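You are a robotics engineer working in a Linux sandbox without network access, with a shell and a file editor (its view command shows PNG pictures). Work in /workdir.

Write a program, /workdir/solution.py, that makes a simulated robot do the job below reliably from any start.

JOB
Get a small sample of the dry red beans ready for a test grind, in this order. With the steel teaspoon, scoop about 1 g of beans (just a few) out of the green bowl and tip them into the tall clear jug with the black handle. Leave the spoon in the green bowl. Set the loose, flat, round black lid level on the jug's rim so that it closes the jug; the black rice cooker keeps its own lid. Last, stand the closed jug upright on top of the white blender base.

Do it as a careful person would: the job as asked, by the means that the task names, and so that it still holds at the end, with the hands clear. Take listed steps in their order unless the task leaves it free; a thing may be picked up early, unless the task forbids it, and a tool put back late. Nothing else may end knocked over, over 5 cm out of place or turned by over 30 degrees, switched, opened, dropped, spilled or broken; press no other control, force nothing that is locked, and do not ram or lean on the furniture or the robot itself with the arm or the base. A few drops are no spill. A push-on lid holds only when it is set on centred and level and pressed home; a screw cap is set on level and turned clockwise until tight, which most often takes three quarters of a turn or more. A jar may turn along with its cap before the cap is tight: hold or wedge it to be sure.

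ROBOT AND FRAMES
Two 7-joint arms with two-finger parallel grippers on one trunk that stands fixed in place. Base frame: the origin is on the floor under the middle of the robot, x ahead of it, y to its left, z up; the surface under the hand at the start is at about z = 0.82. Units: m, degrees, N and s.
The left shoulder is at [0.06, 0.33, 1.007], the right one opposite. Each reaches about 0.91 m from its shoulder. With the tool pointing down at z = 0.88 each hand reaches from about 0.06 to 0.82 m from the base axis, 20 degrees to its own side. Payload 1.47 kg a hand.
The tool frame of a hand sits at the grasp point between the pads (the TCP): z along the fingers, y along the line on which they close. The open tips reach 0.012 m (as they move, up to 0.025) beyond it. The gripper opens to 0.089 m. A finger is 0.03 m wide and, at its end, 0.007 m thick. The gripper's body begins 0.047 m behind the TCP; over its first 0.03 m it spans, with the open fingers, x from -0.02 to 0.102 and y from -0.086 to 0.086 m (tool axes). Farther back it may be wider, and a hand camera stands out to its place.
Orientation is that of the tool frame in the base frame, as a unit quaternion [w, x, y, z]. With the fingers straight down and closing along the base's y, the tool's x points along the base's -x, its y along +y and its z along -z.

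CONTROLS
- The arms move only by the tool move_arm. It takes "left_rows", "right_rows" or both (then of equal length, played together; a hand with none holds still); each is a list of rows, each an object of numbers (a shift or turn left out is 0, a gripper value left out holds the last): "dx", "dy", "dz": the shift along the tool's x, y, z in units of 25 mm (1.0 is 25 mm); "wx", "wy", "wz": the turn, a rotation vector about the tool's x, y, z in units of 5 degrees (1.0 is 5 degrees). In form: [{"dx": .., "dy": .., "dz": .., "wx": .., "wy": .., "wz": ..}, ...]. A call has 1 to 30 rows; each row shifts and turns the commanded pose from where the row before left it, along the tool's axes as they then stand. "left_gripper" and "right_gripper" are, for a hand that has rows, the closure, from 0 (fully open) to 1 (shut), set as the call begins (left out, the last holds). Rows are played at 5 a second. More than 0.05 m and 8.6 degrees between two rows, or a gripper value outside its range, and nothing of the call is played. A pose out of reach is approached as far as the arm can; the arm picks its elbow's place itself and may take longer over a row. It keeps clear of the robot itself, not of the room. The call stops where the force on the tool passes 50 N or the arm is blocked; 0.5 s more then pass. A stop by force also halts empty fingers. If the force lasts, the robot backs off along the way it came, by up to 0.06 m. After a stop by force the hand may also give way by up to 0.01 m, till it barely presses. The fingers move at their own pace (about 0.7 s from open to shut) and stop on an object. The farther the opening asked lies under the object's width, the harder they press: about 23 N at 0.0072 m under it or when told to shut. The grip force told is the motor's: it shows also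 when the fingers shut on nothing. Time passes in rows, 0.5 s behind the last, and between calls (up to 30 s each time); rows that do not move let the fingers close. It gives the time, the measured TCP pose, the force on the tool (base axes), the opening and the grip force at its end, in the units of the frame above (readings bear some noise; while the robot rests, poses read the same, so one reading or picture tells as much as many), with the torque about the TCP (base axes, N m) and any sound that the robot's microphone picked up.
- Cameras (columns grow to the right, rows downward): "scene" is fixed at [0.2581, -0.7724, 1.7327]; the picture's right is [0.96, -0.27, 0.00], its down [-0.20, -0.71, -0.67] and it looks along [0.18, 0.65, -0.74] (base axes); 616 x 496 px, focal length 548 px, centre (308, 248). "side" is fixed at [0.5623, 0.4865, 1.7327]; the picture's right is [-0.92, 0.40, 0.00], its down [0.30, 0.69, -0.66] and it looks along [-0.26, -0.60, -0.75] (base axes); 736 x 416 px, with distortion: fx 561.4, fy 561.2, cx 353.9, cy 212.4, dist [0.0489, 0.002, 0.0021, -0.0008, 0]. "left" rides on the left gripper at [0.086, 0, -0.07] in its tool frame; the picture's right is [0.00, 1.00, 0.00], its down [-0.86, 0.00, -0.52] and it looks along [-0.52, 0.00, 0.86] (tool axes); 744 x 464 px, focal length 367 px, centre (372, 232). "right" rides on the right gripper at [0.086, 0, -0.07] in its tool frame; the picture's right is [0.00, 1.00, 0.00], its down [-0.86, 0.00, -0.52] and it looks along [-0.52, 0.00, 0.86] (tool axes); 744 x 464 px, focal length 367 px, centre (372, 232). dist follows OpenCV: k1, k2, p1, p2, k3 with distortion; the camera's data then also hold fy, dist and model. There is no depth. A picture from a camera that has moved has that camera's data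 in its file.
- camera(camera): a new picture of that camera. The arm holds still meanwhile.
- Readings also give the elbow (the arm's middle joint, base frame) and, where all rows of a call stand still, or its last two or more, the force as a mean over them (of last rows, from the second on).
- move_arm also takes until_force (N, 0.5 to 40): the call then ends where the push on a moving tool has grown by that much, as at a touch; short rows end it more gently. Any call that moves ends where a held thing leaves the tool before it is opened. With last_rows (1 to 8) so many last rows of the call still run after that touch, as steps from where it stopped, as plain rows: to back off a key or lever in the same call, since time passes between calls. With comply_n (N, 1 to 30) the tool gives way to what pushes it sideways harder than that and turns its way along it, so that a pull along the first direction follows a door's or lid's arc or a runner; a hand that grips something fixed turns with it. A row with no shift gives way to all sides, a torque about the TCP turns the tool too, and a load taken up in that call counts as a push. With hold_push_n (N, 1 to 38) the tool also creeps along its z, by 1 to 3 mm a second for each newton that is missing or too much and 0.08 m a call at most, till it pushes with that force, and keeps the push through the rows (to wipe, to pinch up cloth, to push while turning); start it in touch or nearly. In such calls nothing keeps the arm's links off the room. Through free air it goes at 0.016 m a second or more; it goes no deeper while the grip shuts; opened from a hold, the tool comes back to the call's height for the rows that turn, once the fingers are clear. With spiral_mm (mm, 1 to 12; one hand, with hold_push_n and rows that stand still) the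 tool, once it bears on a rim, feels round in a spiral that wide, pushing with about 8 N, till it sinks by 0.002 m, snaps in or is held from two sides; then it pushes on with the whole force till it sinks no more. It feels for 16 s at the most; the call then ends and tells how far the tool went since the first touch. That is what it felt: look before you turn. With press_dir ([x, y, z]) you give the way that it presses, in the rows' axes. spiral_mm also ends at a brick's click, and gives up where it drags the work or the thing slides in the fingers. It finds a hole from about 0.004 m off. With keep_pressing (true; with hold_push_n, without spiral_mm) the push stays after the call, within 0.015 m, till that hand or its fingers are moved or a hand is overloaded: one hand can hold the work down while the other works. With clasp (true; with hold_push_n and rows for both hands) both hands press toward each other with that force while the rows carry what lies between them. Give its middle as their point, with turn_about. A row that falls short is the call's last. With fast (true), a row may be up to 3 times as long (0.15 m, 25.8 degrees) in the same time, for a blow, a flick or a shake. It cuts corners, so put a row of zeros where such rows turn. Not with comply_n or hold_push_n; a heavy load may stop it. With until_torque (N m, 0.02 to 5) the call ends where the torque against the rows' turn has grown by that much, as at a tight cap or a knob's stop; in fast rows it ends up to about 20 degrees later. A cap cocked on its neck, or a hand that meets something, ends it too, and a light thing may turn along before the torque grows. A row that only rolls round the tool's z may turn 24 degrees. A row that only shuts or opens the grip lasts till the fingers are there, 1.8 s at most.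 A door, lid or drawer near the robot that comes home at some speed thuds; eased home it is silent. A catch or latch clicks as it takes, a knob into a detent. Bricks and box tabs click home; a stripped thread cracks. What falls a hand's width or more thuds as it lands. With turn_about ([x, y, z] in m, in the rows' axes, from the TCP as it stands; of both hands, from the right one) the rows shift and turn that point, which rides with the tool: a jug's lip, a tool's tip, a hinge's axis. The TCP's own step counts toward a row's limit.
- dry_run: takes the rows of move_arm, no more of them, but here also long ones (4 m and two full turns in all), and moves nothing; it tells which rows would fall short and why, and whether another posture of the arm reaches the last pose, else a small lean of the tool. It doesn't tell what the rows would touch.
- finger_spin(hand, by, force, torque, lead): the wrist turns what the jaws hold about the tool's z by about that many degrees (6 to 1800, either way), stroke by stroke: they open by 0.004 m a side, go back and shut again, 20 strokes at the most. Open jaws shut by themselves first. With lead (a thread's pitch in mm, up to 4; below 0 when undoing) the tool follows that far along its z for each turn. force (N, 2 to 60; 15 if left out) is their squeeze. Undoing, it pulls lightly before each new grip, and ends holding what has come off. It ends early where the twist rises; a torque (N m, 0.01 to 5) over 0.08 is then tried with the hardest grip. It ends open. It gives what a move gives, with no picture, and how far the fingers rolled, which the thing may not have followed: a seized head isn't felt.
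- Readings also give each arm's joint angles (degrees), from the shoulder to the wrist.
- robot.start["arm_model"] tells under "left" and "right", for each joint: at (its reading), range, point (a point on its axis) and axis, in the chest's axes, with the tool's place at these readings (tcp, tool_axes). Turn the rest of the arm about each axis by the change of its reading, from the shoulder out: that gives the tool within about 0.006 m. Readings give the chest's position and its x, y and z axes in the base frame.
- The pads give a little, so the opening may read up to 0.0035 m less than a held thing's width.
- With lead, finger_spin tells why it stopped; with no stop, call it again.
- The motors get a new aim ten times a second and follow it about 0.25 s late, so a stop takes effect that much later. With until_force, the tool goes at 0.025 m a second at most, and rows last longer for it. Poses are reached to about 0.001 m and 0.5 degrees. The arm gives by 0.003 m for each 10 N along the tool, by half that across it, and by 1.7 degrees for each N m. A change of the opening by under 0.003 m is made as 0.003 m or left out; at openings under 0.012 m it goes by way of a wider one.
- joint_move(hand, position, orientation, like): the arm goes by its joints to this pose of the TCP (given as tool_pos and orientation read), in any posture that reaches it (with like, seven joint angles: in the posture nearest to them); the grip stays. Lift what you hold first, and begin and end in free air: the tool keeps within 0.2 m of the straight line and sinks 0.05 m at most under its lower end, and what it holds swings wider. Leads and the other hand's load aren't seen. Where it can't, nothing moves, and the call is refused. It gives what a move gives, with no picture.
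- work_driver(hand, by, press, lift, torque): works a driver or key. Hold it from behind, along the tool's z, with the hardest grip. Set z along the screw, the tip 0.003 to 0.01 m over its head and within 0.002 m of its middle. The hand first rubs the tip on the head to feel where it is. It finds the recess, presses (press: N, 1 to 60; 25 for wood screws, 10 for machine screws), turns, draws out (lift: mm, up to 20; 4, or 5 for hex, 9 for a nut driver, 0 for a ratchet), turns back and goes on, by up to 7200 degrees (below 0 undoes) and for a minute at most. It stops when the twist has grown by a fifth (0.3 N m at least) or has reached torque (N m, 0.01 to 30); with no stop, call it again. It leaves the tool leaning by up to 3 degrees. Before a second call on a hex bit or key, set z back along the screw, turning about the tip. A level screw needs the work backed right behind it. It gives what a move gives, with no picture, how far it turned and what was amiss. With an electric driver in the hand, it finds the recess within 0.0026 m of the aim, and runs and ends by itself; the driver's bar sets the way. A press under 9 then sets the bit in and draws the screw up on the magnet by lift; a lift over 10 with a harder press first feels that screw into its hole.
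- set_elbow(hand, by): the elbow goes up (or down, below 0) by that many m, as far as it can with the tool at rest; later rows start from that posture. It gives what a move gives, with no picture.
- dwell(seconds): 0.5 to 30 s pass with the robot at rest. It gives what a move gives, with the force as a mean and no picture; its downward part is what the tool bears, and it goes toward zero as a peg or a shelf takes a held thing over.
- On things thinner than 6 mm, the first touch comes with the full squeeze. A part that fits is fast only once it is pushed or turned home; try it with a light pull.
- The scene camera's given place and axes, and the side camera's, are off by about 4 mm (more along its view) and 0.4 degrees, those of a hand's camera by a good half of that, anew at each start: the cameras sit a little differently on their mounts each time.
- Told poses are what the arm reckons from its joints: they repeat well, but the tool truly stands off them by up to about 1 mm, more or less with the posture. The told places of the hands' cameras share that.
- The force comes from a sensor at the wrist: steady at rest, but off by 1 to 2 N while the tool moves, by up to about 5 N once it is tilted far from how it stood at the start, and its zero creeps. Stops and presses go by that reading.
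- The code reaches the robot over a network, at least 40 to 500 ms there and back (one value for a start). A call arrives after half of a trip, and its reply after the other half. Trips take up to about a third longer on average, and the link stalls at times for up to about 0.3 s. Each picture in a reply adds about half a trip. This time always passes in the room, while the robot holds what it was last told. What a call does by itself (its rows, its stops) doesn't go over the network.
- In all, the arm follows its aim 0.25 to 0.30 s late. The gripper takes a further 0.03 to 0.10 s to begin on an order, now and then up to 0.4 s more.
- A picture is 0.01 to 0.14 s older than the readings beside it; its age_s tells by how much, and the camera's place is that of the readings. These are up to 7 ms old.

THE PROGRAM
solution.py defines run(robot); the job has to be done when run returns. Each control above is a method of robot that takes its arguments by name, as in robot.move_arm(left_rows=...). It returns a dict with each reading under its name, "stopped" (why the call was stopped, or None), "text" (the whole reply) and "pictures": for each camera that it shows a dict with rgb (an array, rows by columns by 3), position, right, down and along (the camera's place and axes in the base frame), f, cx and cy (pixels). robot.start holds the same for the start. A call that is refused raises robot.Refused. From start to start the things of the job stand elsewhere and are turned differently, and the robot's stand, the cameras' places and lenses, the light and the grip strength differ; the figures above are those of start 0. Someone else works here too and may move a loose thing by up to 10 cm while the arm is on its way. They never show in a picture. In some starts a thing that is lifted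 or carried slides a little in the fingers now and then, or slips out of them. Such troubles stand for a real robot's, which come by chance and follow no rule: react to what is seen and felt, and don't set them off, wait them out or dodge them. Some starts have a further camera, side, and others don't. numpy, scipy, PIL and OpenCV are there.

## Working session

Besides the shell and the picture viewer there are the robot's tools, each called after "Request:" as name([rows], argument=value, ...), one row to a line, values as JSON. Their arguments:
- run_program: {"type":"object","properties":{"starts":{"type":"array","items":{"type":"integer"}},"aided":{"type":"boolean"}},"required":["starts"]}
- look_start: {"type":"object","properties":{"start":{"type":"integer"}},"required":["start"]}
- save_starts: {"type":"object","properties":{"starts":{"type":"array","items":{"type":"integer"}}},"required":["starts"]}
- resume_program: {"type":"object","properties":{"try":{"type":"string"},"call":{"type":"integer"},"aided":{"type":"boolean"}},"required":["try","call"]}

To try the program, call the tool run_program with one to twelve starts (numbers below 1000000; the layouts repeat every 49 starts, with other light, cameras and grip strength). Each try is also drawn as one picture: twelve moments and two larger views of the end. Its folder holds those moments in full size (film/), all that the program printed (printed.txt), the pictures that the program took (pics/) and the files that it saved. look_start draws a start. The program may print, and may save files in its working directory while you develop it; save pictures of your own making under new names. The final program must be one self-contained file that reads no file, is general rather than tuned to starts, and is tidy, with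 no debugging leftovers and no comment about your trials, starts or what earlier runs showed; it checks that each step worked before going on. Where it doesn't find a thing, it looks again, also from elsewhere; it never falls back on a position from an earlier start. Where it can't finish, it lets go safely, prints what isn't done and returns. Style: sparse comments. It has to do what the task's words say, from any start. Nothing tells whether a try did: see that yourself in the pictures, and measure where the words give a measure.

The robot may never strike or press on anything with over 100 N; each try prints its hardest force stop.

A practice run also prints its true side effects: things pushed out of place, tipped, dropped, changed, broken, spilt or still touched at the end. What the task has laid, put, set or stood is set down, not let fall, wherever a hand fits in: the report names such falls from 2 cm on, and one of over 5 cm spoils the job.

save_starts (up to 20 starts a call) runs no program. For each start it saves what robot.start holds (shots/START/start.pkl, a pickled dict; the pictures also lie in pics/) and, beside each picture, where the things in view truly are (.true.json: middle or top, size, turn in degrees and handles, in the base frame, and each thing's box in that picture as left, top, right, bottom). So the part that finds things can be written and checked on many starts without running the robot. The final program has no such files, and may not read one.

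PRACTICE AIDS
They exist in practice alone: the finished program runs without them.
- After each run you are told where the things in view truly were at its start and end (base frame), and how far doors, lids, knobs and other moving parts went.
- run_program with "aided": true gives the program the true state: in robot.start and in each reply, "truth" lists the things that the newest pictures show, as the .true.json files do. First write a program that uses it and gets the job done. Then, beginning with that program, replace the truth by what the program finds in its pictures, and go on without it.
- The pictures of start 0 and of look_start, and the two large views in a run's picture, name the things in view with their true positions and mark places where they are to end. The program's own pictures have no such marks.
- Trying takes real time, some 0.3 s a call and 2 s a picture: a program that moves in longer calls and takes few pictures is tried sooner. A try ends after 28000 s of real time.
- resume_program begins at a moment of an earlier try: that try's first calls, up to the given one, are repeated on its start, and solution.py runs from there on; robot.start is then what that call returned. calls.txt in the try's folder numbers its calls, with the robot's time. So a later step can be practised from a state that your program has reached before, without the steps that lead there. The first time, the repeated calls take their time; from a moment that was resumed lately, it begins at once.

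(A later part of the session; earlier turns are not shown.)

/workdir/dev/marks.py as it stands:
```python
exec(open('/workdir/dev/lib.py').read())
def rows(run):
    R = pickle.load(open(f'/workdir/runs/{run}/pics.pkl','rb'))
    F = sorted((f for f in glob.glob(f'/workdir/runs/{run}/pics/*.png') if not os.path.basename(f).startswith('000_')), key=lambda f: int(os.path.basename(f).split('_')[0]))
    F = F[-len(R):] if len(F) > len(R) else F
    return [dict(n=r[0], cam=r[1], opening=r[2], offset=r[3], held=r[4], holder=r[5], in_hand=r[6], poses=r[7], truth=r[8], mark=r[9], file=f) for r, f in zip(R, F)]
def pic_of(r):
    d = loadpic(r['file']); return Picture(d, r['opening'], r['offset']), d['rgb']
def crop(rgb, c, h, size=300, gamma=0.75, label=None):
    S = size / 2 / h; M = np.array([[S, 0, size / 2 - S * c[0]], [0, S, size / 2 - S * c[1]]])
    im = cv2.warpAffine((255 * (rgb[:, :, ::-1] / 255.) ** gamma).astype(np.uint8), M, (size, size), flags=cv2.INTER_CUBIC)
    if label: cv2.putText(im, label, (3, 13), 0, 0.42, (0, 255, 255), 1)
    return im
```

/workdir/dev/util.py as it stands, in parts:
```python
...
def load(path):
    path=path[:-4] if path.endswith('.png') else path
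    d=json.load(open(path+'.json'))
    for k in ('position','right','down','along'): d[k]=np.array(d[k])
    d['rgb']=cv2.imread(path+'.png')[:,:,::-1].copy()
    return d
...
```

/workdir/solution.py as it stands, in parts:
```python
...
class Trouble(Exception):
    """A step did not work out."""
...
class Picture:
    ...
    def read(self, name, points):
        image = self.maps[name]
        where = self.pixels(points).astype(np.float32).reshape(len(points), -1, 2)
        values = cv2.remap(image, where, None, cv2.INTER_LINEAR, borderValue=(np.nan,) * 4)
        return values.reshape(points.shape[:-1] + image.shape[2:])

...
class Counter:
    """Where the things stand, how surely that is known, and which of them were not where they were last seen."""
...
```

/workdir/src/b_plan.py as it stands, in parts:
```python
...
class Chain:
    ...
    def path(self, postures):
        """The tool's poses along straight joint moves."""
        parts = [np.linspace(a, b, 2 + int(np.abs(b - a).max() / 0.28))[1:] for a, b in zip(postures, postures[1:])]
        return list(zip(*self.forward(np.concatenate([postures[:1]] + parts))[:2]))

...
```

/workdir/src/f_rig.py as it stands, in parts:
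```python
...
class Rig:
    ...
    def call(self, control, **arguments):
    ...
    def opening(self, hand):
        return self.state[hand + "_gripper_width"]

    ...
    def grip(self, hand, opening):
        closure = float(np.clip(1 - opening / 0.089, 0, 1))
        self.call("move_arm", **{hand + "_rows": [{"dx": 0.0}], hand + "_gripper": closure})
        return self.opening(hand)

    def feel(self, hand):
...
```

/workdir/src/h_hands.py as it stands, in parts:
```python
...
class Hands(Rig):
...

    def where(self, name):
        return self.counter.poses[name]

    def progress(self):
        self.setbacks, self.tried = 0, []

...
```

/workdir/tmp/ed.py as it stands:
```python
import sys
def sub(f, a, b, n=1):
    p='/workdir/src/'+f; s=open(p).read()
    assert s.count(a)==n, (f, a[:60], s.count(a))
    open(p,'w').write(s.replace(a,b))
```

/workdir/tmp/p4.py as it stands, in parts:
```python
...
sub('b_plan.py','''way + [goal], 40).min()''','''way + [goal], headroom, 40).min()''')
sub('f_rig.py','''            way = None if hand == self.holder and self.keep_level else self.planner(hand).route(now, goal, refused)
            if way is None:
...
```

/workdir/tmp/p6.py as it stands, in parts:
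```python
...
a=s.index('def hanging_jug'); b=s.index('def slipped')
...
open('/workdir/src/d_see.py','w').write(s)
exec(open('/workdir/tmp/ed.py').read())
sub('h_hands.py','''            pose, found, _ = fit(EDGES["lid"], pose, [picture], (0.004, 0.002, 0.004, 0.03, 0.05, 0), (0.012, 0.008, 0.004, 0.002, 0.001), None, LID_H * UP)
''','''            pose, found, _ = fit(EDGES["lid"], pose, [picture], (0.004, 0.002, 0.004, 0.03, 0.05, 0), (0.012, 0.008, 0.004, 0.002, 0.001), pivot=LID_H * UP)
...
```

```bash
cd /workdir; cat src/e_find.py; cat build.sh
```

```text
# ---------------------------------------------------------------- finding things

CELL = 0.0025
GRID = level_grid(np.arange(0.1, 1.05, CELL), np.arange(-0.65, 0.6, CELL), TABLE)


def stencil(inside, around):
    return (inside / inside.sum() - around / max(around.sum(), 1)).astype(np.float32)


def round_stencil(inner, outer, margin):
    span = np.arange(-60, 61) * CELL
    r = np.hypot(span, span[:, None])
    inside = (r >= inner) & (r <= outer)
    return stencil(inside, ~inside & (r >= inner - margin) & (r <= outer + margin))


def spoon_stencil(yaw):
    along, across, _ = np.moveaxis(level_grid(*[np.arange(-34, 35) * CELL] * 2, 0) @ attitude(yaw), 2, 0)
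    x, half, _ = np.array(SPOON_SHAPE).T
    beyond = np.maximum(np.abs(across) - np.interp(along, x, half), np.abs(along) - x[-1])
    return stencil((beyond < 0) / np.interp(along, x, half + 0.004), (beyond > 0.003) & (beyond < 0.01))


def marks(name):
    """What gives a thing away from afar: (class, height, stencil) for each turn that it may have."""
    if name == "spoon":
        return {yaw: [("grey", 0.007, spoon_stencil(yaw))] for yaw in range(0, 360, 8)}
    return {0: {"bowl": [("green", 0.05, round_stencil(0, BOWL_R, 0.02))],
                "lid": [("slate", 0.02, round_stencil(0, LID_R, 0.015))],
                "base": [("white", 0.09, round_stencil(0, 0.075, 0.04)), ("white", 0.012, round_stencil(0, BASE_R, 0.02)),
                         ("black", BASE_H, round_stencil(0, DRIVE[0], 0.015))],
                "jug": [("lines", JUG_H, round_stencil(RIM[0] - 0.002, RIM[0] + 0.002, 0.006)), ("grey", CONE[1], round_stencil(0, 0.04, 0.04))],
                "closed jug": [("slate", LID_SEAT + 0.02, round_stencil(0, LID_R, 0.015))],
                "cooker": [("black", 0.17, round_stencil(0, COOKER_R, 0.03)), ("black", 0.03, round_stencil(0, COOKER_R - 0.01, 0.03))],
                }.get(name) or [(name, 0.09, round_stencil(0, MUG_R, 0.02)), (name, 0.01, round_stencil(0, MUG_R, 0.02))]}


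def likely_places(name, picture, height, near=None, count=4):
    laid, scores, turns = {}, [], marks(name)
    for signs in turns.values():
        for kind, level, _ in signs:
            if (kind, level) not in laid:
                view = np.nan_to_num(picture.read(kind, GRID + (height + level) * UP))
                laid[kind, level] = cv2.morphologyEx(view, cv2.MORPH_TOPHAT, np.ones((15, 15))) if name == "spoon" else view
        scores.append(sum(cv2.filter2D(laid[kind, level], -1, kernel) for kind, level, kernel in signs))
    score, yaws = np.max(scores, 0), np.array(list(turns))[np.argmax(scores, 0)]
    if near is not None:
        score[np.linalg.norm(GRID[..., :2] - near[:2], axis=2) > 0.15] = 0
    for _ in range(count):
        cell = np.unravel_index(score.argmax(), score.shape)
        if score[cell] < 0.15:
            break
        yield GRID[cell] + height * UP, attitude(yaws[cell])
        score[np.linalg.norm(GRID - GRID[cell], axis=2) < 0.025] = 0


def handle_turn(kind, line, p, picture):
    """The turn at which a handle, a line of (radius, height), shows best against what is beside it."""
    yaws = np.arange(0.0, 360.0, 3.0)
    radius, _, height = resampled([(r, 0, z) for r, z in line], 16)[0].T
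    points = p + radius[:, None] * heading(yaws)[:, None] + height[:, None] * UP
    aside = 0.013 * along_curve(points, np.gradient(points, axis=1), picture.eye)[1]
    on, one, other = (picture.read(kind, points + k * aside) for k in (0, 1, -1))
    return attitude(yaws[np.argmax(np.nan_to_num(on - 0.4 * (one + other)).mean(1))])


def posts_of(name, pose):
    (x, y, z), out = pose[0], pose[1][:, 0]
    rings = {"spoon": [(d, 0.012, 0, 0.014) for d in (-0.055, -0.02, 0.02, 0.05)],
             "bowl": [(0, BOWL_R, 0, BOWL_H)],
             "lid": [(0, LID_R, 0, 0.022), (0, KNOB_R, 0, LID_H)],
             "base": [(0, BASE_R, 0, BASE_H), (0, 0.12, 0.05, 0.115)],
             "cooker": [(0, COOKER_R + 0.03, 0, COOKER_H), (0, 0.06, 0, 0.25)],
             "jug": JUG_POSTS,
             "closed jug": JUG_POSTS + [(0, LID_R, JUG_H, JUG_H + 0.01), (0, KNOB_R, JUG_H, LID_SEAT + LID_H)],
             }.get(name, [(0, MUG_R + 0.002, 0, MUG_H), (0.05, 0.011, 0.015, 0.085), (0.068, 0.011, 0.025, 0.08)])
    return [[x + d * out[0], y + d * out[1], radius, z + bottom, z + top] for d, radius, bottom, top in rings]


class Counter:
    """Where the things stand, how surely that is known, and which of them were not where they were last seen."""

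    HANDLES = {"jug": ("black", HANDLE_LINE), "closed jug": ("black", HANDLE_LINE), **{c: (c, MUG_HANDLE) for c in MUGS}}
    PERCHES = {"jug": LID_SEAT + 0.004, "bowl": BOWL_H - 0.004, "base": BASE_H}  # where a dropped lid may come to rest
    ENOUGH = {"base": 0.5, "jug": 0.5, "closed jug": 0.55, "cooker": 0.25}

    def __init__(self):
        self.poses, self.doubt, self.extra = {}, {}, {}
        self.missing, self.sighted = set(), set()
        self.wall = 0.78

    def posts(self):
        return {name: posts_of(name, pose) for name, pose in self.poses.items()} | self.extra

    def posts_but(self, *names):
        return [p for name, posts in self.posts().items() if name not in names for p in posts]

    def room_at(self, point, *leaving_out):
        return float(post_gap(point[None], np.zeros(1), self.posts_but(*leaving_out)))

    def expect(self, name, p, yaw, doubt):
        self.poses[name], self.doubt[name] = (p, attitude(yaw)), doubt

    def forget(self, name):
        self.missing.discard(name)
        return self.poses.pop(name, None)

    def screens(self, name, picture):
        return self.posts_but(name, "spoon"), np.concatenate([np.zeros((0, 4))] + [b for other, b in picture.balls.items() if other != name])

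    def refit(self, name, pose, picture, reaches=(0.012, 0.007, 0.004, 0.002, 0.001)):
        perched = name == "lid" and pose[0][2] > TABLE + 0.02
        freedom = 0.03, 0.03, 0.004 * perched, 0.1 * perched, 0.1 * perched, 0.3 * (name in ("spoon", *JUGS))
        pose, found, in_sight = fit(EDGES[name], pose, [picture], freedom, reaches, functools.partial(self.screens, name))
        return pose, found * (found >= self.ENOUGH.get(name, 0.65)), in_sight

    def search(self, name, picture, near=None):
        best = None, 0.0, 0.0
        for p, r in likely_places(name, picture, 0.0 if near is None else near[2] - TABLE, near):
            if p[0] < self.wall - 0.66 or (name == "spoon" and p[1] < -0.45):
                continue
            for reaches in ((0.025, 0.015, 0.008), (0.008, 0.004, 0.003, 0.002, 0.001))[name == "spoon":]:
                if name in self.HANDLES:
                    r = handle_turn(*self.HANDLES[name], p, picture)
                (p, r), found, in_sight = self.refit(name, (p, r), picture, reaches)
            if in_sight > (0.6 if name == "spoon" else 0.4) and found * min(in_sight, 0.8) > best[1] * min(best[2], 0.8):
                best = (p, r), found, in_sight
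        return best

    def vacated(self, name, picture):
        """Whether bare wood shows where the thing was."""
        p, r = self.poses[name]
        inset = 0.002 if name == "spoon" else 0.007
        edges = EDGES[name](r.T @ (picture.eye - p))
        inside = p + np.concatenate([points - inset * normals for kind, points, normals in edges if kind != "ridge"]) @ r.T
        wood = picture.read("wood", inside)[~screened(inside, picture.eye, *self.screens(name, picture))]
        return np.nansum(wood) > max(0.45 * np.isfinite(wood).sum(), 0.2 * len(inside))

    def clear_turn(self, name, pose, picture):
        """The jug's axes by its handle alone; None where the handle does not show clearly, or may be lost against something black."""
        line = resampled([(x, 0, z) for x, z in HANDLE_LINE], 16)[0]
        light = lambda r: np.median(np.nan_to_num(picture.read("light", pose[0] + line @ r.T), nan=1.0))
        for r in (pose[1], handle_turn(*self.HANDLES[name], pose[0], picture)):
            (_, r), found, in_sight = fit(lambda eye: [("black", *handle_edges(eye))], (pose[0], r), [picture], (0, 0, 0, 0, 0, 0.3),
                                          (0.008, 0.004, 0.002), functools.partial(self.screens, name))
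            if found > 0.66 and in_sight > 0.5 and light(r) < light(self.poses.get(name, pose)[1]) + 0.3:
                return r
        return None

    def note(self, name, picture, pose, found, in_sight):
        """Keep the better of two sightings that agree. A poor one in a new place only calls for a closer look."""
        doubt = 0.0004 + picture.blur(pose[0]) / np.sqrt(found * in_sight)
        old, old_doubt = self.poses.get(name, pose), self.doubt.get(name, 1.0)
        if name in JUGS:
            r = self.clear_turn(name, pose, picture)
            unsure = r is None or (name in self.poses and doubt > 0.008 and angle_between(r, old[1]) > 15)
            pose = pose[0], old[1] if unsure else r
        agree = np.linalg.norm(pose[0] - old[0]) + 0.0005 * angle_between(pose[1], old[1]) < 1.5 * (doubt + old_doubt)
        if not agree and (doubt > 0.008 or found < 0.6):
            SAY('   poor', name, pose[0].round(3), round(found, 2), round(doubt, 4))  #DEV
            return doubt < 0.014 and self.miss(name)
        if not agree or doubt < 1.2 * old_doubt:
            NOTE(name, self.poses.get(name), pose, found, in_sight, doubt)  #DEV
            self.poses[name], self.doubt[name] = pose, doubt
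        self.sighted.add(name)
        self.missing.discard(name)

    def miss(self, name):
        if name not in MUGS:
            SAY('   missing', name)  #DEV
            self.missing.add(name)

    def measure_wall(self, pictures):
        """How far ahead the wooden top meets the wall that carries the cupboard."""
        wood = np.max([np.nan_to_num(picture.read("wood", GRID)) for picture in pictures], 0).sum(1) * CELL
        rows = np.flatnonzero(wood > 0.2)
        if len(rows):
            self.wall = max(self.wall, GRID[rows[-1], 0, 0])

    def discover(self, name, pictures):
        perches = [at(self.poses[under][0], height) for under, height in self.PERCHES.items() if name == "lid" and under in self.poses]
        finds = [(picture, *self.search(name, picture, near)) for picture in pictures for near in [None] + perches * (name in self.missing)]
        best = max(finds, key=lambda f: f[2] ** 2 * min(f[3], 0.8))
        if best[2]:
            self.note(name, *best)

    def update(self, picture):
        for name in [n for n in self.poses if n != "cooker"]:
            pose, found, in_sight = self.refit(name, self.poses[name], picture)
            if found and in_sight > 0.3:
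                if name not in MUGS:
                    self.note(name, picture, pose, found, in_sight)
            elif name in self.missing or (in_sight > 0.3 and picture.blur(self.poses[name][0]) < (0.006 if name == "spoon" else 0.02)):
                vacated = self.vacated(name, picture)
                find = self.search(name, picture, self.poses[name][0]) if vacated or in_sight > 0.45 or name in self.missing else (None, 0)
                if find[1]:
                    self.note(name, picture, *find)
                elif vacated:
                    self.miss(name)


#!/bin/bash
# ./build.sh -> dev build with logging; ./build.sh final -> tidy build
cd /workdir
if [ "$1" = final ]; then cat src/*.py | grep -v '#DEV$' > solution.py; else cat src/*.py dev/log2.py "$@" > solution.py; fi
python3 -m py_compile solution.py && wc -l solution.py
```

```bash
cd /workdir; cp -r src tmp/src_v7; cat > tmp/e1.py <<'EOF'
exec(open('/workdir/tmp/ed.py').read())
sub('f_rig.py', '''        self.call("move_arm", **{hand + "_rows": [{"dx": 0.0}], hand + "_gripper": closure})
        return self.opening(hand)
''', '''        for _ in range(3):  # a stop by force halts the fingers
            if not self.call("move_arm", **{hand + "_rows": [{"dx": 0.0}], hand + "_gripper": closure})["stopped"]:
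                return
''')
sub('h_hands.py', '''    def where(self, name):
        return self.counter.poses[name]
''', '''    def where(self, name):
        if name not in self.counter.poses:
            raise Trouble(f"it is not known where the {name} is")
        return self.counter.poses[name]
''')
EOF
python3 tmp/e1.py; grep -n "\.grip(" src/*.py; ./build.sh final; python3 -m pyflakes solution.py 2>&1 | head; python3 - <<'EOF'
import ast,re,collections
s=open('/workdir/solution.py').read()
t=ast.parse(s)
names=collections.Counter(re.findall(r'[A-Za-z_][A-Za-z_0-9]*',s))
defs=set()
for n in ast.walk(t):
    if isinstance(n,(ast.FunctionDef,ast.ClassDef)): defs.add(n.name)
    if isinstance(n,ast.Name) and isinstance(n.ctx,ast.Store): defs.add(n.id)
    if isinstance(n,ast.Attribute) and isinstance(n.ctx,ast.Store): defs.add(n.attr)
print([d for d in defs if names[d]<2])
# unused locals
for f in ast.walk(t):
    if isinstance(f,ast.FunctionDef):
        st={n.id for n in ast.walk(f) if isinstance(n,ast.Name) and isinstance(n.ctx,ast.Store)}|{a.arg for a in f.args.args}
        ld={n.id for n in ast.walk(f) if isinstance(n,ast.Name) and isinstance(n.ctx,ast.Load)}
        u=[x for x in st-ld if not x.startswith('_') and x!='self']
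        if u: print(f.name,u)
print(max(map(len,s.split('\n'))), sum(len(l)>150 for l in s.split('\n')))
EOF
grep -n -E "DEV|SAY|MARK|NOTE\(|HELD\(|BEANMAP|truth" solution.py
```

```text
src/f_rig.py:208:            self.grip(hand, 0.089)
src/h_hands.py:133:        self.grip(hand, 0)
src/h_hands.py:149:        self.grip(hand, JAWS[name] + 0.004 * (name != "lid"))
src/i_job.py:127:        self.grip(hand, JAWS["spoon"])
src/i_job.py:326:        self.grip(hand, JAWS["lid"])
src/i_job.py:398:        self.grip(hand, JAWS[name])
1947 solution.py
python3.13: No module named pyflakes
[]
156 10
```

Request:
run_program(starts=[1032,1033,1034,1035,1036,1037,1038,1039,1040,1041,1042,1043])

```text
start 1032: the program ran to its end; ended at 802 s after 409 calls; force stops 0; side effects: none; picture: runs/034_start1032/film.png
truly, at the start (base frame, m): teaspoon middle [0.246, 0.162, 0.827], turned -178.0 degrees; plastic bowl middle [0.39, 0.034, 0.85], turned 180.0 degrees; blender jug middle [0.445, 0.174, 0.923], turned 180.0 degrees; blender lid middle [0.26, -0.174, 0.839], turned -9.0 degrees; blender middle [0.583, -0.003, 0.895], turned 90.0 degrees; blender drive middle [0.583, -0.003, 0.966], turned to -0.0 degrees (shut 0.0, open 180.0); blender speed dial middle [0.676, -0.003, 0.905], turned to 0.0 degrees (shut 0.0, open 120.0); plastic mug middle [0.348, 0.39, 0.868], turned 20.0 degrees
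truly, at the end (base frame, m): teaspoon middle [0.405, 0.008, 0.864], turned 120.0 degrees; plastic bowl middle [0.39, 0.034, 0.85], turned 180.0 degrees; blender jug middle [0.56, -0.004, 1.073], turned -179.0 degrees; blender lid middle [0.585, -0.005, 1.182], turned -9.0 degrees; blender middle [0.583, -0.003, 0.895], turned 90.0 degrees; plastic mug middle [0.348, 0.39, 0.868], turned 20.0 degrees; plastic mug middle [0.448, 0.52, 0.868], turned 20.0 degrees; plastic mug middle [0.348, 0.65, 0.868], turned 20.0 degrees; rice cooker heat dial middle [0.533, 0.394, 0.872], turned to 210.0 degrees (shut 210.0, open 0.0)
truly, parts that move: blender drive turns from 0 (shut) to 180 (open) degrees: -0 at the start, -0 to -0 on the way, -0 at the end; blender speed dial turns from 0 (shut) to 120 (open) degrees: 0 at the start, 0 to 0 on the way, 0 at the end; rice cooker heat dial turns from 210 (shut) to 0 (open) degrees: 210 at the start, 210 to 210 on the way, 210 at the end; kettle switch turns from 0 (shut) to 14 (open) degrees: 0 at the start, 0 to 0 on the way, 0 at the end; kettle lid turns from 0 (shut) to 82 (open) degrees: -0 at the start, -0 to -0 on the way, -0 at the end; left food cupboard door turns from 0 (shut) to 108 (open) degrees: 0 at the start, 0 to 0 on the way, 0 at the end
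Done, with 4 beans in the jug.

start 1033: the program ran to its end; ended at 458 s after 297 calls; force stops 0; side effects: none; picture: runs/034_start1033/film.png
truly, at the start (base frame, m): teaspoon middle [0.225, 0.178, 0.827], turned -102.0 degrees; plastic bowl middle [0.32, -0.115, 0.85], turned -52.0 degrees; blender jug middle [0.412, 0.13, 0.923], turned 180.0 degrees; blender lid middle [0.386, -0.389, 0.839], turned -85.0 degrees; blender middle [0.718, -0.161, 0.895], turned 99.0 degrees; rice cooker lid middle [0.63, 0.35, 1.035], turned -90.0 degrees; plastic mug middle [0.315, 0.346, 0.868], turned 20.0 degrees; rice cooker heat dial middle [0.5, 0.35, 0.872], turned to 210.0 degrees (shut 210.0, open 0.0)
truly, at the end (base frame, m): teaspoon middle [0.296, -0.101, 0.864], turned -30.0 degrees; plastic bowl middle [0.322, -0.116, 0.85], turned -51.0 degrees; blender jug middle [0.696, -0.163, 1.073], turned -178.0 degrees; blender lid middle [0.721, -0.163, 1.182], turned -23.0 degrees; blender middle [0.718, -0.161, 0.895], turned 99.0 degrees; plastic mug middle [0.315, 0.606, 0.868], turned 20.0 degrees; plastic mug middle [0.415, 0.476, 0.868], turned 20.0 degrees; plastic mug middle [0.315, 0.346, 0.868], turned 20.0 degrees; rice cooker lid middle [0.63, 0.35, 1.035], turned -90.0 degrees; rice cooker heat dial middle [0.5, 0.35, 0.872], turned to 210.0 degrees (shut 210.0, open 0.0)
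truly, parts that move: rice cooker heat dial turns from 210 (shut) to 0 (open) degrees: 210 at the start, 210 to 210 on the way, 210 at the end; blender drive turns from 0 (shut) to 180 (open) degrees: -0 at the start, -0 to -0 on the way, -0 at the end; blender speed dial turns from 0 (shut) to 120 (open) degrees: 0 at the start, 0 to 0 on the way, 0 at the end; kettle switch turns from 0 (shut) to 14 (open) degrees: 0 at the start, 0 to 0 on the way, 0 at the end; kettle lid turns from 0 (shut) to 82 (open) degrees: -0 at the start, -0 to -0 on the way, -0 at the end; left food cupboard door turns from 0 (shut) to 108 (open) degrees: 0 at the start, 0 to 0 on the way, 0 at the end
Done, with 4 beans in the jug.

start 1034: the program ran to its end; ended at 631 s after 387 calls; force stops 0; side effects: none; picture: runs/034_start1034/film.png
truly, at the start (base frame, m): teaspoon middle [0.218, 0.129, 0.827], turned -72.0 degrees; plastic bowl middle [0.39, -0.162, 0.85], turned 180.0 degrees; blender jug middle [0.445, -0.022, 0.923], turned 180.0 degrees; blender lid middle [0.354, -0.358, 0.839], turned -128.0 degrees; blender middle [0.697, -0.096, 0.895], turned 73.0 degrees; plastic mug middle [0.348, 0.194, 0.868], turned 20.0 degrees; rice cooker lid middle [0.663, 0.198, 1.035], turned -90.0 degrees; rice cooker heat dial middle [0.533, 0.198, 0.872], turned to 210.0 degrees (shut 210.0, open 0.0)
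truly, at the end (base frame, m): teaspoon middle [0.402, -0.187, 0.864], turned 120.0 degrees; plastic bowl middle [0.387, -0.161, 0.85], turned 179.0 degrees; blender jug middle [0.677, -0.098, 1.073], turned -178.0 degrees; blender lid middle [0.703, -0.096, 1.182], turned -127.0 degrees; blender middle [0.697, -0.096, 0.895], turned 73.0 degrees; plastic mug middle [0.348, 0.454, 0.868], turned 20.0 degrees; plastic mug middle [0.448, 0.324, 0.868], turned 20.0 degrees
truly, parts that move: rice cooker heat dial turns from 210 (shut) to 0 (open) degrees: 210 at the start, 210 to 210 on the way, 210 at the end; blender drive turns from 0 (shut) to 180 (open) degrees: -0 at the start, -0 to -0 on the way, -0 at the end; left food cupboard door turns from 0 (shut) to 108 (open) degrees: 0 at the start, 0 to 0 on the way, 0 at the end
Done, with 4 beans in the jug.

start 1035: the program ran to its end; ended at 388 s after 272 calls; force stops 0; side effects: none; picture: runs/034_start1035/film.png
truly, at the start (base frame, m): teaspoon middle [0.3, 0.005, 0.827], turned 0.0 degrees; plastic bowl middle [0.474, -0.17, 0.85], turned 74.0 degrees; blender jug middle [0.445, 0.005, 0.923], turned 180.0 degrees; blender lid middle [0.403, -0.386, 0.839], turned 158.0 degrees; blender middle [0.728, -0.039, 0.895], turned -83.0 degrees; plastic mug middle [0.348, 0.221, 0.868], turned 20.0 degrees; rice cooker lid middle [0.663, 0.225, 1.035], turned -90.0 degrees; rice cooker heat dial middle [0.533, 0.225, 0.872], turned to 210.0 degrees (shut 210.0, open 0.0)
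truly, at the end (base frame, m): teaspoon middle [0.489, -0.196, 0.864], turned 120.0 degrees; plastic bowl middle [0.474, -0.17, 0.85], turned 74.0 degrees; blender jug middle [0.706, -0.039, 1.073], turned -177.0 degrees; blender lid middle [0.73, -0.039, 1.182], turned 116.0 degrees; blender middle [0.728, -0.039, 0.895], turned -83.0 degrees; plastic mug middle [0.348, 0.481, 0.868], turned 20.0 degrees; plastic mug middle [0.448, 0.351, 0.868], turned 20.0 degrees; plastic mug middle [0.348, 0.221, 0.868], turned 20.0 degrees
truly, parts that move: rice cooker heat dial turns from 210 (shut) to 0 (open) degrees: 210 at the start, 210 to 210 on the way, 210 at the end; blender speed dial turns from 0 (shut) to 120 (open) degrees: 0 at the start, 0 to 0 on the way, 0 at the end; blender drive turns from 0 (shut) to 180 (open) degrees: -0 at the start, -0 to -0 on the way, -0 at the end
Done, with 4 beans in the jug.

start 1036: the program ran to its end; ended at 285 s after 176 calls; force stops 0; side effects: none; picture: runs/034_start1036/film.png
truly, at the start (base frame, m): teaspoon middle [0.381, 0.25, 0.827], turned 179.0 degrees; plastic bowl middle [0.272, -0.188, 0.85], turned -126.0 degrees; blender jug middle [0.445, 0.12, 0.923], turned 180.0 degrees; blender lid middle [0.506, -0.221, 0.839], turned 39.0 degrees; blender middle [0.684, 0.038, 0.895], turned -132.0 degrees; plastic mug middle [0.348, 0.336, 0.868], turned 20.0 degrees; rice cooker lid middle [0.663, 0.34, 1.035], turned -90.0 degrees; blender speed dial middle [0.615, 0.099, 0.905], turned to 0.0 degrees (shut 0.0, open 120.0); rice cooker heat dial middle [0.533, 0.34, 0.872], turned to 210.0 degrees (shut 210.0, open 0.0); blender drive middle [0.684, 0.038, 0.966], turned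 to -0.0 degrees (shut 0.0, open 180.0)
truly, at the end (base frame, m): teaspoon middle [0.245, -0.191, 0.864], turned 1.0 degrees; plastic bowl middle [0.275, -0.189, 0.85], turned -126.0 degrees; blender jug middle [0.66, 0.036, 1.073], turned -178.0 degrees; blender lid middle [0.686, 0.037, 1.182], turned 42.0 degrees; blender middle [0.684, 0.038, 0.895], turned -132.0 degrees; plastic mug middle [0.348, 0.596, 0.868], turned 20.0 degrees; plastic mug middle [0.348, 0.336, 0.868], turned 20.0 degrees; plastic mug middle [0.448, 0.466, 0.868], turned 20.0 degrees
truly, parts that move: blender speed dial turns from 0 (shut) to 120 (open) degrees: 0 at the start, 0 to 0 on the way, 0 at the end; rice cooker heat dial turns from 210 (shut) to 0 (open) degrees: 210 at the start, 210 to 210 on the way, 210 at the end; blender drive turns from 0 (shut) to 180 (open) degrees: -0 at the start, -0 to -0 on the way, -0 at the end
Done, with 4 beans in the jug.

start 1037: the program ran to its end; ended at 243 s after 183 calls; force stops 0; side effects: none; picture: runs/034_start1037/film.png
truly, at the start (base frame, m): teaspoon middle [0.243, 0.148, 0.827], turned 84.0 degrees; plastic bowl middle [0.39, -0.145, 0.85], turned 180.0 degrees; blender jug middle [0.445, -0.005, 0.923], turned -180.0 degrees; blender lid middle [0.412, -0.332, 0.839], turned 122.0 degrees; blender middle [0.69, -0.095, 0.895], turned -92.0 degrees; blender speed dial middle [0.597, -0.091, 0.905], turned to 0.0 degrees (shut 0.0, open 120.0); plastic mug middle [0.347, 0.211, 0.868], turned 20.0 degrees
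truly, at the end (base frame, m): teaspoon middle [0.361, -0.144, 0.864], turned 0.0 degrees; plastic bowl middle [0.39, -0.145, 0.85], turned 180.0 degrees; blender jug middle [0.667, -0.097, 1.073], turned 178.0 degrees; blender lid middle [0.694, -0.099, 1.182], turned 166.0 degrees; blender middle [0.69, -0.095, 0.895], turned -92.0 degrees; plastic mug middle [0.347, 0.471, 0.868], turned 20.0 degrees; plastic mug middle [0.447, 0.341, 0.868], turned 20.0 degrees; duster middle [0.55, -0.701, 1.459], its own corners [[0.534, -0.578, 1.355], [0.534, -0.812, 1.371], [0.571, -0.815, 1.355], [0.569, -0.583, 1.372]], 13% lying open
truly, parts that move: blender speed dial turns from 0 (shut) to 120 (open) degrees: 0 at the start, 0 to 0 on the way, 0 at the end; rice cooker heat dial turns from 210 (shut) to 0 (open) degrees: 210 at the start, 210 to 210 on the way, 210 at the end; blender drive turns from 0 (shut) to 180 (open) degrees: -0 at the start, -0 to -0 on the way, 0 at the end; right food cupboard door turns from 0 (shut) to 108 (open) degrees: 0 at the start, 0 to 0 on the way, 0 at the end
Done, with 4 beans in the jug.

start 1038: the program ran to its end; ended at 380 s after 222 calls; force stops 0; side effects: none; picture: runs/034_start1038/film.png
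truly, at the start (base frame, m): teaspoon middle [0.238, 0.212, 0.827], turned 72.0 degrees; plastic bowl middle [0.433, -0.06, 0.85], turned 180.0 degrees; blender jug middle [0.488, 0.08, 0.923], turned 180.0 degrees; blender lid middle [0.447, -0.262, 0.839], turned -132.0 degrees; blender middle [0.736, -0.135, 0.895], turned 62.0 degrees; plastic mug middle [0.391, 0.296, 0.868], turned 20.0 degrees; rice cooker lid middle [0.706, 0.3, 1.035], turned -90.0 degrees
truly, at the end (base frame, m): teaspoon middle [0.406, -0.059, 0.864], turned -1.0 degrees; plastic bowl middle [0.435, -0.06, 0.85], turned 180.0 degrees; blender jug middle [0.712, -0.135, 1.073], turned -180.0 degrees; blender lid middle [0.736, -0.135, 1.182], turned -132.0 degrees; blender middle [0.736, -0.135, 0.895], turned 62.0 degrees; plastic mug middle [0.391, 0.556, 0.868], turned 20.0 degrees; plastic mug middle [0.391, 0.296, 0.868], turned 20.0 degrees; plastic mug middle [0.491, 0.426, 0.868], turned 20.0 degrees
truly, parts that move: rice cooker heat dial turns from 210 (shut) to 0 (open) degrees: 210 at the start, 210 to 210 on the way, 210 at the end; blender drive turns from 0 (shut) to 180 (open) degrees: -0 at the start, -0 to -0 on the way, -0 at the end; blender speed dial turns from 0 (shut) to 120 (open) degrees: 0 at the start, 0 to 0 on the way, 0 at the end; tap spout turns from 0 (shut) to 60 (open) degrees: 0 at the start, 0 to 0 on the way, 0 at the end; hot tap turns from 0 (shut) to 85 (open) degrees: 0 at the start, 0 to 0 on the way, 0 at the end; right food cupboard door turns from 0 (shut) to 108 (open) degrees: 0 at the start, 0 to 0 on the way, 0 at the end
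Done, with 4 beans in the jug.

start 1039: the program ran to its end; ended at 340 s after 201 calls; force stops 0; side effects: none; picture: runs/034_start1039/film.png
truly, at the start (base frame, m): teaspoon middle [0.31, 0.12, 0.827], turned 160.0 degrees; plastic bowl middle [0.308, -0.013, 0.85], turned -180.0 degrees; blender jug middle [0.508, 0.056, 0.923], turned -86.0 degrees; blender lid middle [0.459, -0.221, 0.839], turned 74.0 degrees; blender middle [0.789, -0.039, 0.895], turned 173.0 degrees
truly, at the end (base frame, m): teaspoon middle [0.277, -0.013, 0.864], turned 0.0 degrees; plastic bowl middle [0.308, -0.013, 0.85], turned -180.0 degrees; blender jug middle [0.774, -0.053, 1.073], turned -119.0 degrees; blender lid middle [0.789, -0.03, 1.182], turned 41.0 degrees; blender middle [0.789, -0.039, 0.895], turned 173.0 degrees; plastic mug middle [0.398, 0.568, 0.868], turned 20.0 degrees; plastic mug middle [0.398, 0.308, 0.868], turned 20.0 degrees; plastic mug middle [0.498, 0.438, 0.868], turned 20.0 degrees
truly, parts that move: rice cooker heat dial turns from 210 (shut) to 0 (open) degrees: 210 at the start, 210 to 210 on the way, 210 at the end; blender speed dial turns from 0 (shut) to 120 (open) degrees: 0 at the start, 0 to 0 on the way, 0 at the end; blender drive turns from 0 (shut) to 180 (open) degrees: -0 at the start, -0 to -0 on the way, 0 at the end; left food cupboard door turns from 0 (shut) to 108 (open) degrees: 0 at the start, 0 to 0 on the way, 0 at the end; right food cupboard door turns from 0 (shut) to 108 (open) degrees: 0 at the start, 0 to 0 on the way, 0 at the end
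Done, with 4 beans in the jug.

start 1040: the program ran to its end; ended at 534 s after 320 calls; force stops 0; side effects: none; picture: runs/034_start1040/film.png
truly, at the start (base frame, m): teaspoon middle [0.284, 0.099, 0.827], turned 90.0 degrees; plastic bowl middle [0.352, -0.166, 0.85], turned -99.0 degrees; blender jug middle [0.495, -0.005, 0.923], turned 180.0 degrees; blender lid middle [0.398, -0.376, 0.839], turned 116.0 degrees; blender middle [0.803, -0.105, 0.895], turned 121.0 degrees
truly, at the end (base frame, m): teaspoon middle [0.322, -0.166, 0.864], turned 0.0 degrees; plastic bowl middle [0.352, -0.166, 0.85], turned -99.0 degrees; blender jug middle [0.781, -0.105, 1.073], turned -179.0 degrees; blender lid middle [0.806, -0.105, 1.182], turned 177.0 degrees; blender middle [0.803, -0.105, 0.895], turned 121.0 degrees; plastic mug middle [0.398, 0.471, 0.868], turned 20.0 degrees; plastic mug middle [0.498, 0.341, 0.868], turned 20.0 degrees
truly, parts that move: rice cooker heat dial turns from 210 (shut) to 0 (open) degrees: 210 at the start, 210 to 210 on the way, 210 at the end; blender drive turns from 0 (shut) to 180 (open) degrees: -0.1 at the start, -0.1 to -0.1 on the way, -0.1 at the end; blender speed dial turns from 0 (shut) to 120 (open) degrees: -0 at the start, -0 to -0 on the way, 0 at the end; left food cupboard door turns from 0 (shut) to 108 (open) degrees: 0 at the start, 0 to 0 on the way, 0 at the end
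Done, with 4 beans in the jug.

start 1041: the program ran to its end; ended at 272 s after 180 calls; force stops 0; side effects: none; picture: runs/034_start1041/film.png
truly, at the start (base frame, m): teaspoon middle [0.296, 0.246, 0.827], turned 162.0 degrees; plastic bowl middle [0.366, -0.127, 0.85], turned -35.0 degrees; blender jug middle [0.491, 0.124, 0.923], turned 164.0 degrees; blender lid middle [0.563, -0.225, 0.839], turned -169.0 degrees; blender middle [0.781, 0.141, 0.895], turned -134.0 degrees
truly, at the end (base frame, m): teaspoon middle [0.337, -0.127, 0.864], turned 0.0 degrees; plastic bowl middle [0.366, -0.127, 0.85], turned -35.0 degrees; blender jug middle [0.757, 0.143, 1.073], turned 162.0 degrees; blender lid middle [0.783, 0.136, 1.182], turned -172.0 degrees; blender middle [0.781, 0.141, 0.895], turned -134.0 degrees; plastic mug middle [0.398, 0.454, 0.868], turned 20.0 degrees; plastic mug middle [0.498, 0.584, 0.868], turned 20.0 degrees; plastic mug middle [0.398, 0.714, 0.868], turned 20.0 degrees
truly, parts that move: rice cooker heat dial turns from 210 (shut) to 0 (open) degrees: 210 at the start, 210 to 210 on the way, 210 at the end; blender speed dial turns from 0 (shut) to 120 (open) degrees: 0 at the start, 0 to 0 on the way, 0 at the end; blender drive turns from 0 (shut) to 180 (open) degrees: -0 at the start, -0 to -0 on the way, -0 at the end; left food cupboard door turns from 0 (shut) to 108 (open) degrees: 0 at the start, 0 to 0 on the way, 0 at the end
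Done, with 4 beans in the jug.

start 1042: the program ran to its end; ended at 644 s after 395 calls; force stops 0; side effects: none; picture: runs/034_start1042/film.png
truly, at the start (base frame, m): teaspoon middle [0.258, 0.316, 0.827], turned -134.0 degrees; plastic bowl middle [0.39, 0.102, 0.85], turned 180.0 degrees; blender jug middle [0.445, 0.244, 0.923], turned 178.0 degrees; blender lid middle [0.316, -0.116, 0.839], turned 131.0 degrees; blender middle [0.72, 0.098, 0.895], turned 135.0 degrees; rice cooker lid middle [0.663, 0.462, 1.035], turned -90.0 degrees; plastic mug middle [0.348, 0.458, 0.868], turned 20.0 degrees; rice cooker heat dial middle [0.533, 0.462, 0.872], turned to 210.0 degrees (shut 210.0, open 0.0); plastic mug middle [0.448, 0.588, 0.868], turned 20.0 degrees; rice cooker middle [0.663, 0.462, 0.915], turned -90.0 degrees
truly, at the end (base frame, m): teaspoon middle [0.405, 0.076, 0.864], turned 122.0 degrees; plastic bowl middle [0.39, 0.102, 0.85], turned 180.0 degrees; blender jug middle [0.701, 0.098, 1.073], turned -179.0 degrees; blender lid middle [0.728, 0.101, 1.182], turned 153.0 degrees; blender middle [0.72, 0.098, 0.895], turned 135.0 degrees; plastic mug middle [0.348, 0.458, 0.868], turned 20.0 degrees; plastic mug middle [0.448, 0.588, 0.868], turned 20.0 degrees; plastic mug middle [0.348, 0.718, 0.868], turned 20.0 degrees; rice cooker heat dial middle [0.533, 0.462, 0.872], turned to 210.0 degrees (shut 210.0, open 0.0); rice cooker lid middle [0.663, 0.462, 1.035], turned -90.0 degrees
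truly, parts that move: rice cooker heat dial turns from 210 (shut) to 0 (open) degrees: 210 at the start, 210 to 210 on the way, 210 at the end; blender drive turns from 0 (shut) to 180 (open) degrees: -0 at the start, -0 to -0 on the way, -0 at the end; blender speed dial turns from 0 (shut) to 120 (open) degrees: 0 at the start, 0 to 0 on the way, 0 at the end; right food cupboard door turns from 0 (shut) to 108 (open) degrees: 0 at the start, 0 to 0 on the way, 0 at the end; left food cupboard door turns from 0 (shut) to 108 (open) degrees: 0 at the start, 0 to 0 on the way, 0 at the end
Done, with 4 beans in the jug.

start 1043: the program ran to its end; ended at 388 s after 265 calls; force stops 0; side effects: none; picture: runs/034_start1043/film.png
truly, at the start (base frame, m): teaspoon middle [0.297, 0.074, 0.827], turned -159.0 degrees; plastic bowl middle [0.509, -0.154, 0.85], turned 81.0 degrees; blender jug middle [0.492, 0.168, 0.923], turned -9.0 degrees; blender lid middle [0.275, -0.34, 0.839], turned 23.0 degrees; blender middle [0.719, 0.047, 0.895], turned 98.0 degrees; plastic mug middle [0.412, 0.346, 0.868], turned 20.0 degrees
truly, at the end (base frame, m): teaspoon middle [0.509, -0.183, 0.864], turned 90.0 degrees; plastic bowl middle [0.509, -0.154, 0.85], turned 81.0 degrees; blender jug middle [0.716, 0.022, 1.073], turned -72.0 degrees; blender lid middle [0.71, 0.048, 1.182], turned -81.0 degrees; blender middle [0.719, 0.047, 0.895], turned 98.0 degrees; plastic mug middle [0.412, 0.606, 0.868], turned 20.0 degrees; plastic mug middle [0.412, 0.346, 0.868], turned 20.0 degrees; plastic mug middle [0.512, 0.476, 0.868], turned 20.0 degrees
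truly, parts that move: blender drive turns from 0 (shut) to 180 (open) degrees: -0 at the start, -0 to -0 on the way, 0 at the end; rice cooker heat dial turns from 210 (shut) to 0 (open) degrees: 210 at the start, 210 to 210 on the way, 210 at the end; blender speed dial turns from 0 (shut) to 120 (open) degrees: 0 at the start, 0 to 0 on the way, 0 at the end; tap spout turns from 0 (shut) to 60 (open) degrees: 0 at the start, 0 to 0 on the way, 0 at the end; hot tap turns from 0 (shut) to 85 (open) degrees: 0 at the start, 0 to 0 on the way, 0 at the end
Done, with 4 beans in the jug.
```

```bash
cd /workdir; cp solution.py tmp/solution_034.py; ls runs/034_start1036/ runs/034_start1036/film; ls runs/034_start1036/pics | head -8; ls runs/034_start1036/pics | wc -l; cat runs/034_start1036/pics/$(ls runs/034_start1036/pics | grep json | sed -n 6p); cat tmp/t45.py; head -3 runs/034_start1036/calls.txt
```

```text
runs/034_start1036/:
calls.txt
film
film.png
pics
printed.txt
solution.py

runs/034_start1036/film:
00_0s.png
01_19s.png
02_35s.png
03_55s.png
04_75s.png
05_96s.png
06_123s.png
07_151s.png
08_181s.png
09_213s.png
10_250s.png
11_285s.png
000_left.json
000_left.png
000_right.json
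000_right.png
000_scene.json
000_scene.png
000_side.json
000_side.png
158
{"position": [0.225, -0.567, 1.2711], "right": [-0.8846, 0.4664, 0.0], "down": [0.3406, 0.646, 0.6832], "along": [0.3185, 0.6044, -0.7303], "f": 367.0, "cx": 372.0, "cy": 232.0, "age_s": 0.039}exec(open('/workdir/dev/marks.py').read())
ims=[]
for d in sorted(sum([glob.glob('runs/'+a) for a in sys.argv[1:]],[])):
    run=os.path.basename(d); R=[r for r in rows(run) if r['mark']=='injug']
    if not R: continue
    r=R[-1]; pic,rgb=pic_of(r); c=pic.pixels(r['poses']['jug'][0]+0.028*UP)
    ims.append(crop(rgb,c,62,330,0.7,run))
cv2.imwrite('tmp/m.png',grid(ims,4))
1 5.2 s joint_move
2 10.3 s joint_move
3 10.6 s camera
```

```bash
cd /workdir; cat > dev/injug.py <<'EOF'
import sys, glob, json, os, cv2, numpy as np
ims=[]
for d in sorted(sum([glob.glob('runs/'+a) for a in sys.argv[1:]],[])):
    hits=[]
    for j in sorted(glob.glob(d+'/pics/*.json')):
        if 'scene' in j or 'side' in j or 'true' in j: continue
        c=json.load(open(j))
        if abs(c['position'][2]-1.195)<0.003 and 15<np.degrees(np.arccos(-c['along'][2]))<26: hits.append((j,c))
    if not hits: print(d,'none'); continue
    j,c=hits[-1]
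    A=np.array([c['right'],c['down'],c['along']]); v=A@np.array([0,0,-1.0]); u=np.array([c['cx'],c['cy']])+c['f']*v[:2]/v[2]
    im=cv2.imread(j[:-5]+'.png'); h=60
    crop=cv2.getRectSubPix(im,(2*h,2*h),tuple(map(float,u)))
    crop=cv2.resize(crop,(400,400),interpolation=cv2.INTER_CUBIC)
    crop=(255*(crop/255.0)**0.7).astype(np.uint8)
    cv2.putText(crop,os.path.basename(d)+' '+os.path.basename(j)[:-5],(4,16),0,0.5,(0,255,255),1)
    ims.append(crop); print(d,len(hits),j)
while len(ims)%4: ims.append(np.zeros_like(ims[0]))
cv2.imwrite('tmp/m.png',np.vstack([np.hstack(ims[i:i+4]) for i in range(0,len(ims),4)]))
EOF
python3 dev/injug.py '034_*'
```

```text
runs/034_start1032 1 runs/034_start1032/pics/341_left.json
runs/034_start1033 1 runs/034_start1033/pics/212_right.json
runs/034_start1034 1 runs/034_start1034/pics/315_right.json
runs/034_start1035 1 runs/034_start1035/pics/186_right.json
runs/034_start1036 1 runs/034_start1036/pics/079_left.json
runs/034_start1037 1 runs/034_start1037/pics/075_left.json
runs/034_start1038 1 runs/034_start1038/pics/125_left.json
runs/034_start1039 1 runs/034_start1039/pics/098_left.json
runs/034_start1040 1 runs/034_start1040/pics/244_left.json
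runs/034_start1041 1 runs/034_start1041/pics/079_left.json
runs/034_start1042 1 runs/034_start1042/pics/287_left.json
runs/034_start1043 1 runs/034_start1043/pics/165_right.json
```

View /workdir/tmp/m.png

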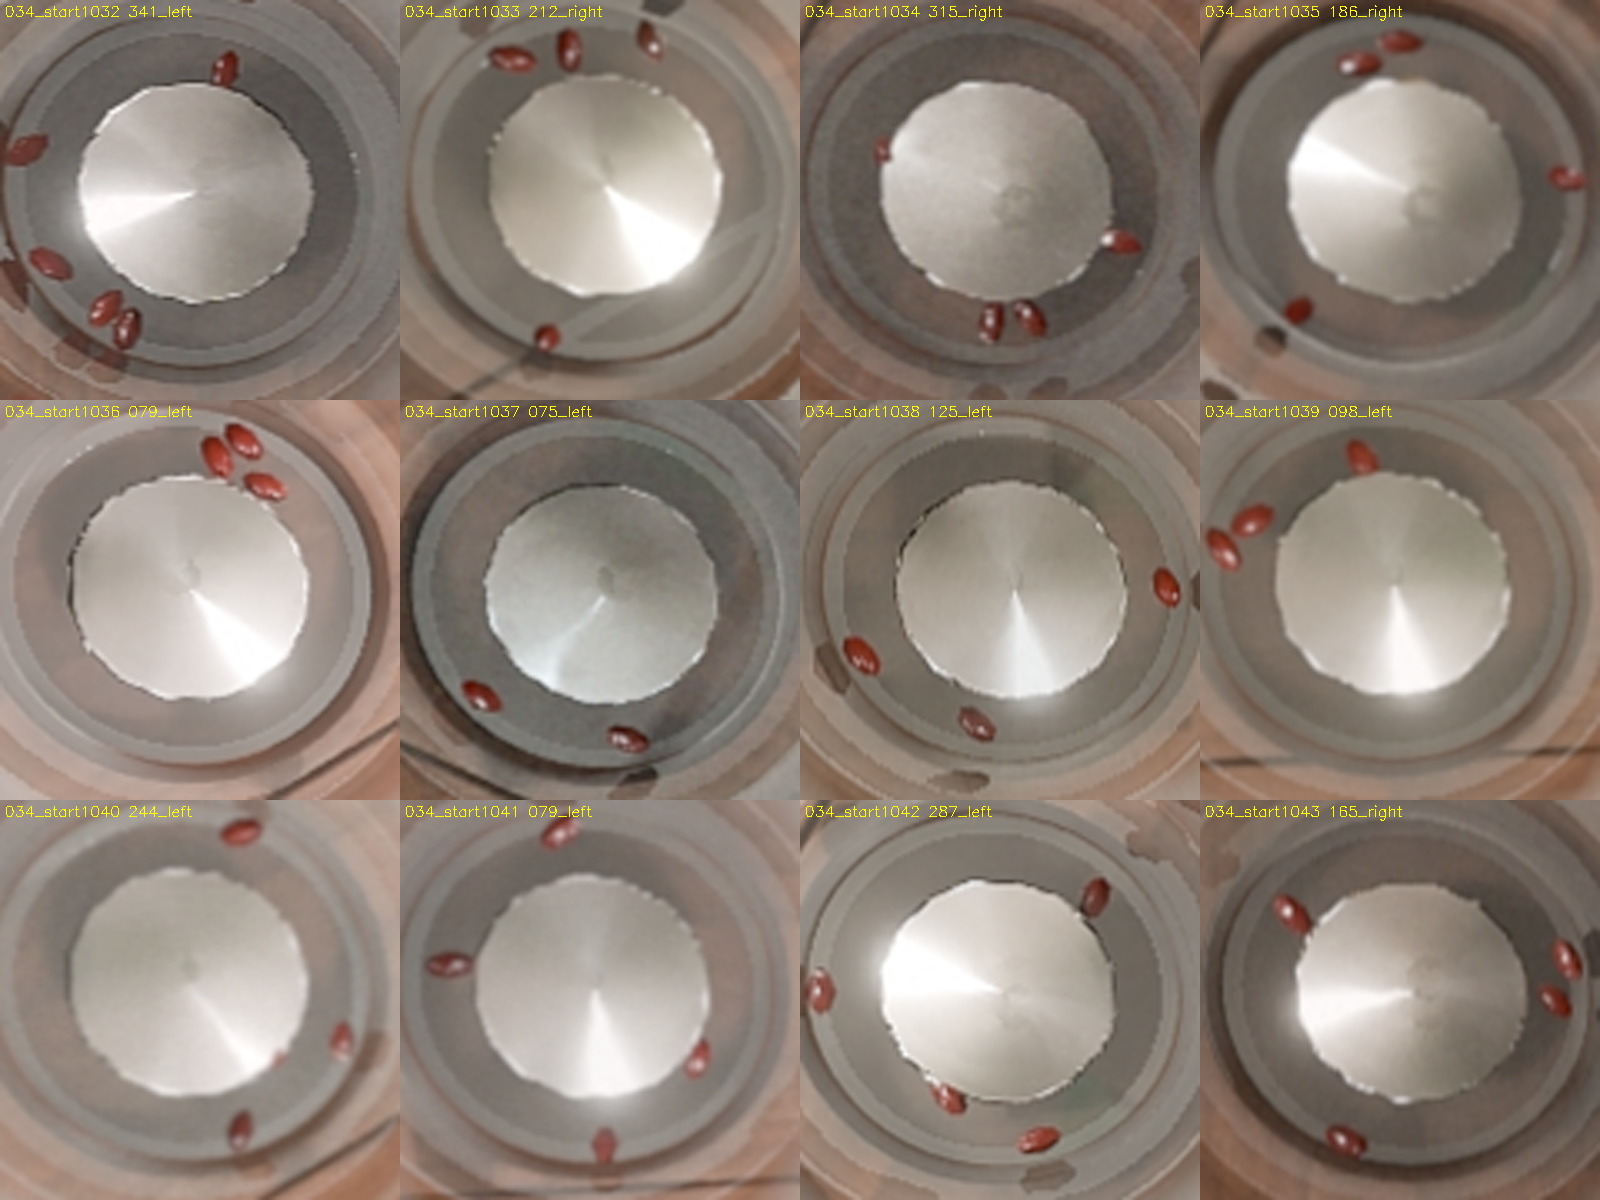

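```bash
cd /workdir; cat > dev/before.py <<'EOF'
import sys, glob, json, os, cv2, numpy as np
# the holder's pictures up to the look into the jug, cropped round the spoon's bowl
rows=[]
for d in sorted(sum([glob.glob('runs/'+a) for a in sys.argv[2:]],[])):
    J=[(j,json.load(open(j))) for j in sorted(glob.glob(d+'/pics/*.json')) if j.endswith(('left.json','right.json'))]
    k=[i for i,(j,c) in enumerate(J) if abs(c['position'][2]-1.195)<0.003 and 15<np.degrees(np.arccos(-c['along'][2]))<26][-1]
    hand=J[k][0].split('_')[-1]
    mine=[j for j,c in J[:k] if j.endswith(hand)][-int(sys.argv[1]):]
    ims=[]
    for j in mine:
        im=cv2.imread(j[:-5]+'.png')[110:300,292:452]
        im=cv2.resize(im,(192,228),interpolation=cv2.INTER_CUBIC)
        cv2.putText(im,d[-4:]+' '+os.path.basename(j)[:3],(4,14),0,0.45,(0,255,255),1); ims.append(im)
    rows.append(np.hstack(ims))
cv2.imwrite('tmp/m.png',np.vstack(rows))
EOF
python3 dev/before.py 9 '034_start1036' '034_start1037' '034_start1038' '034_start1039'
```

```text
(no output)
```

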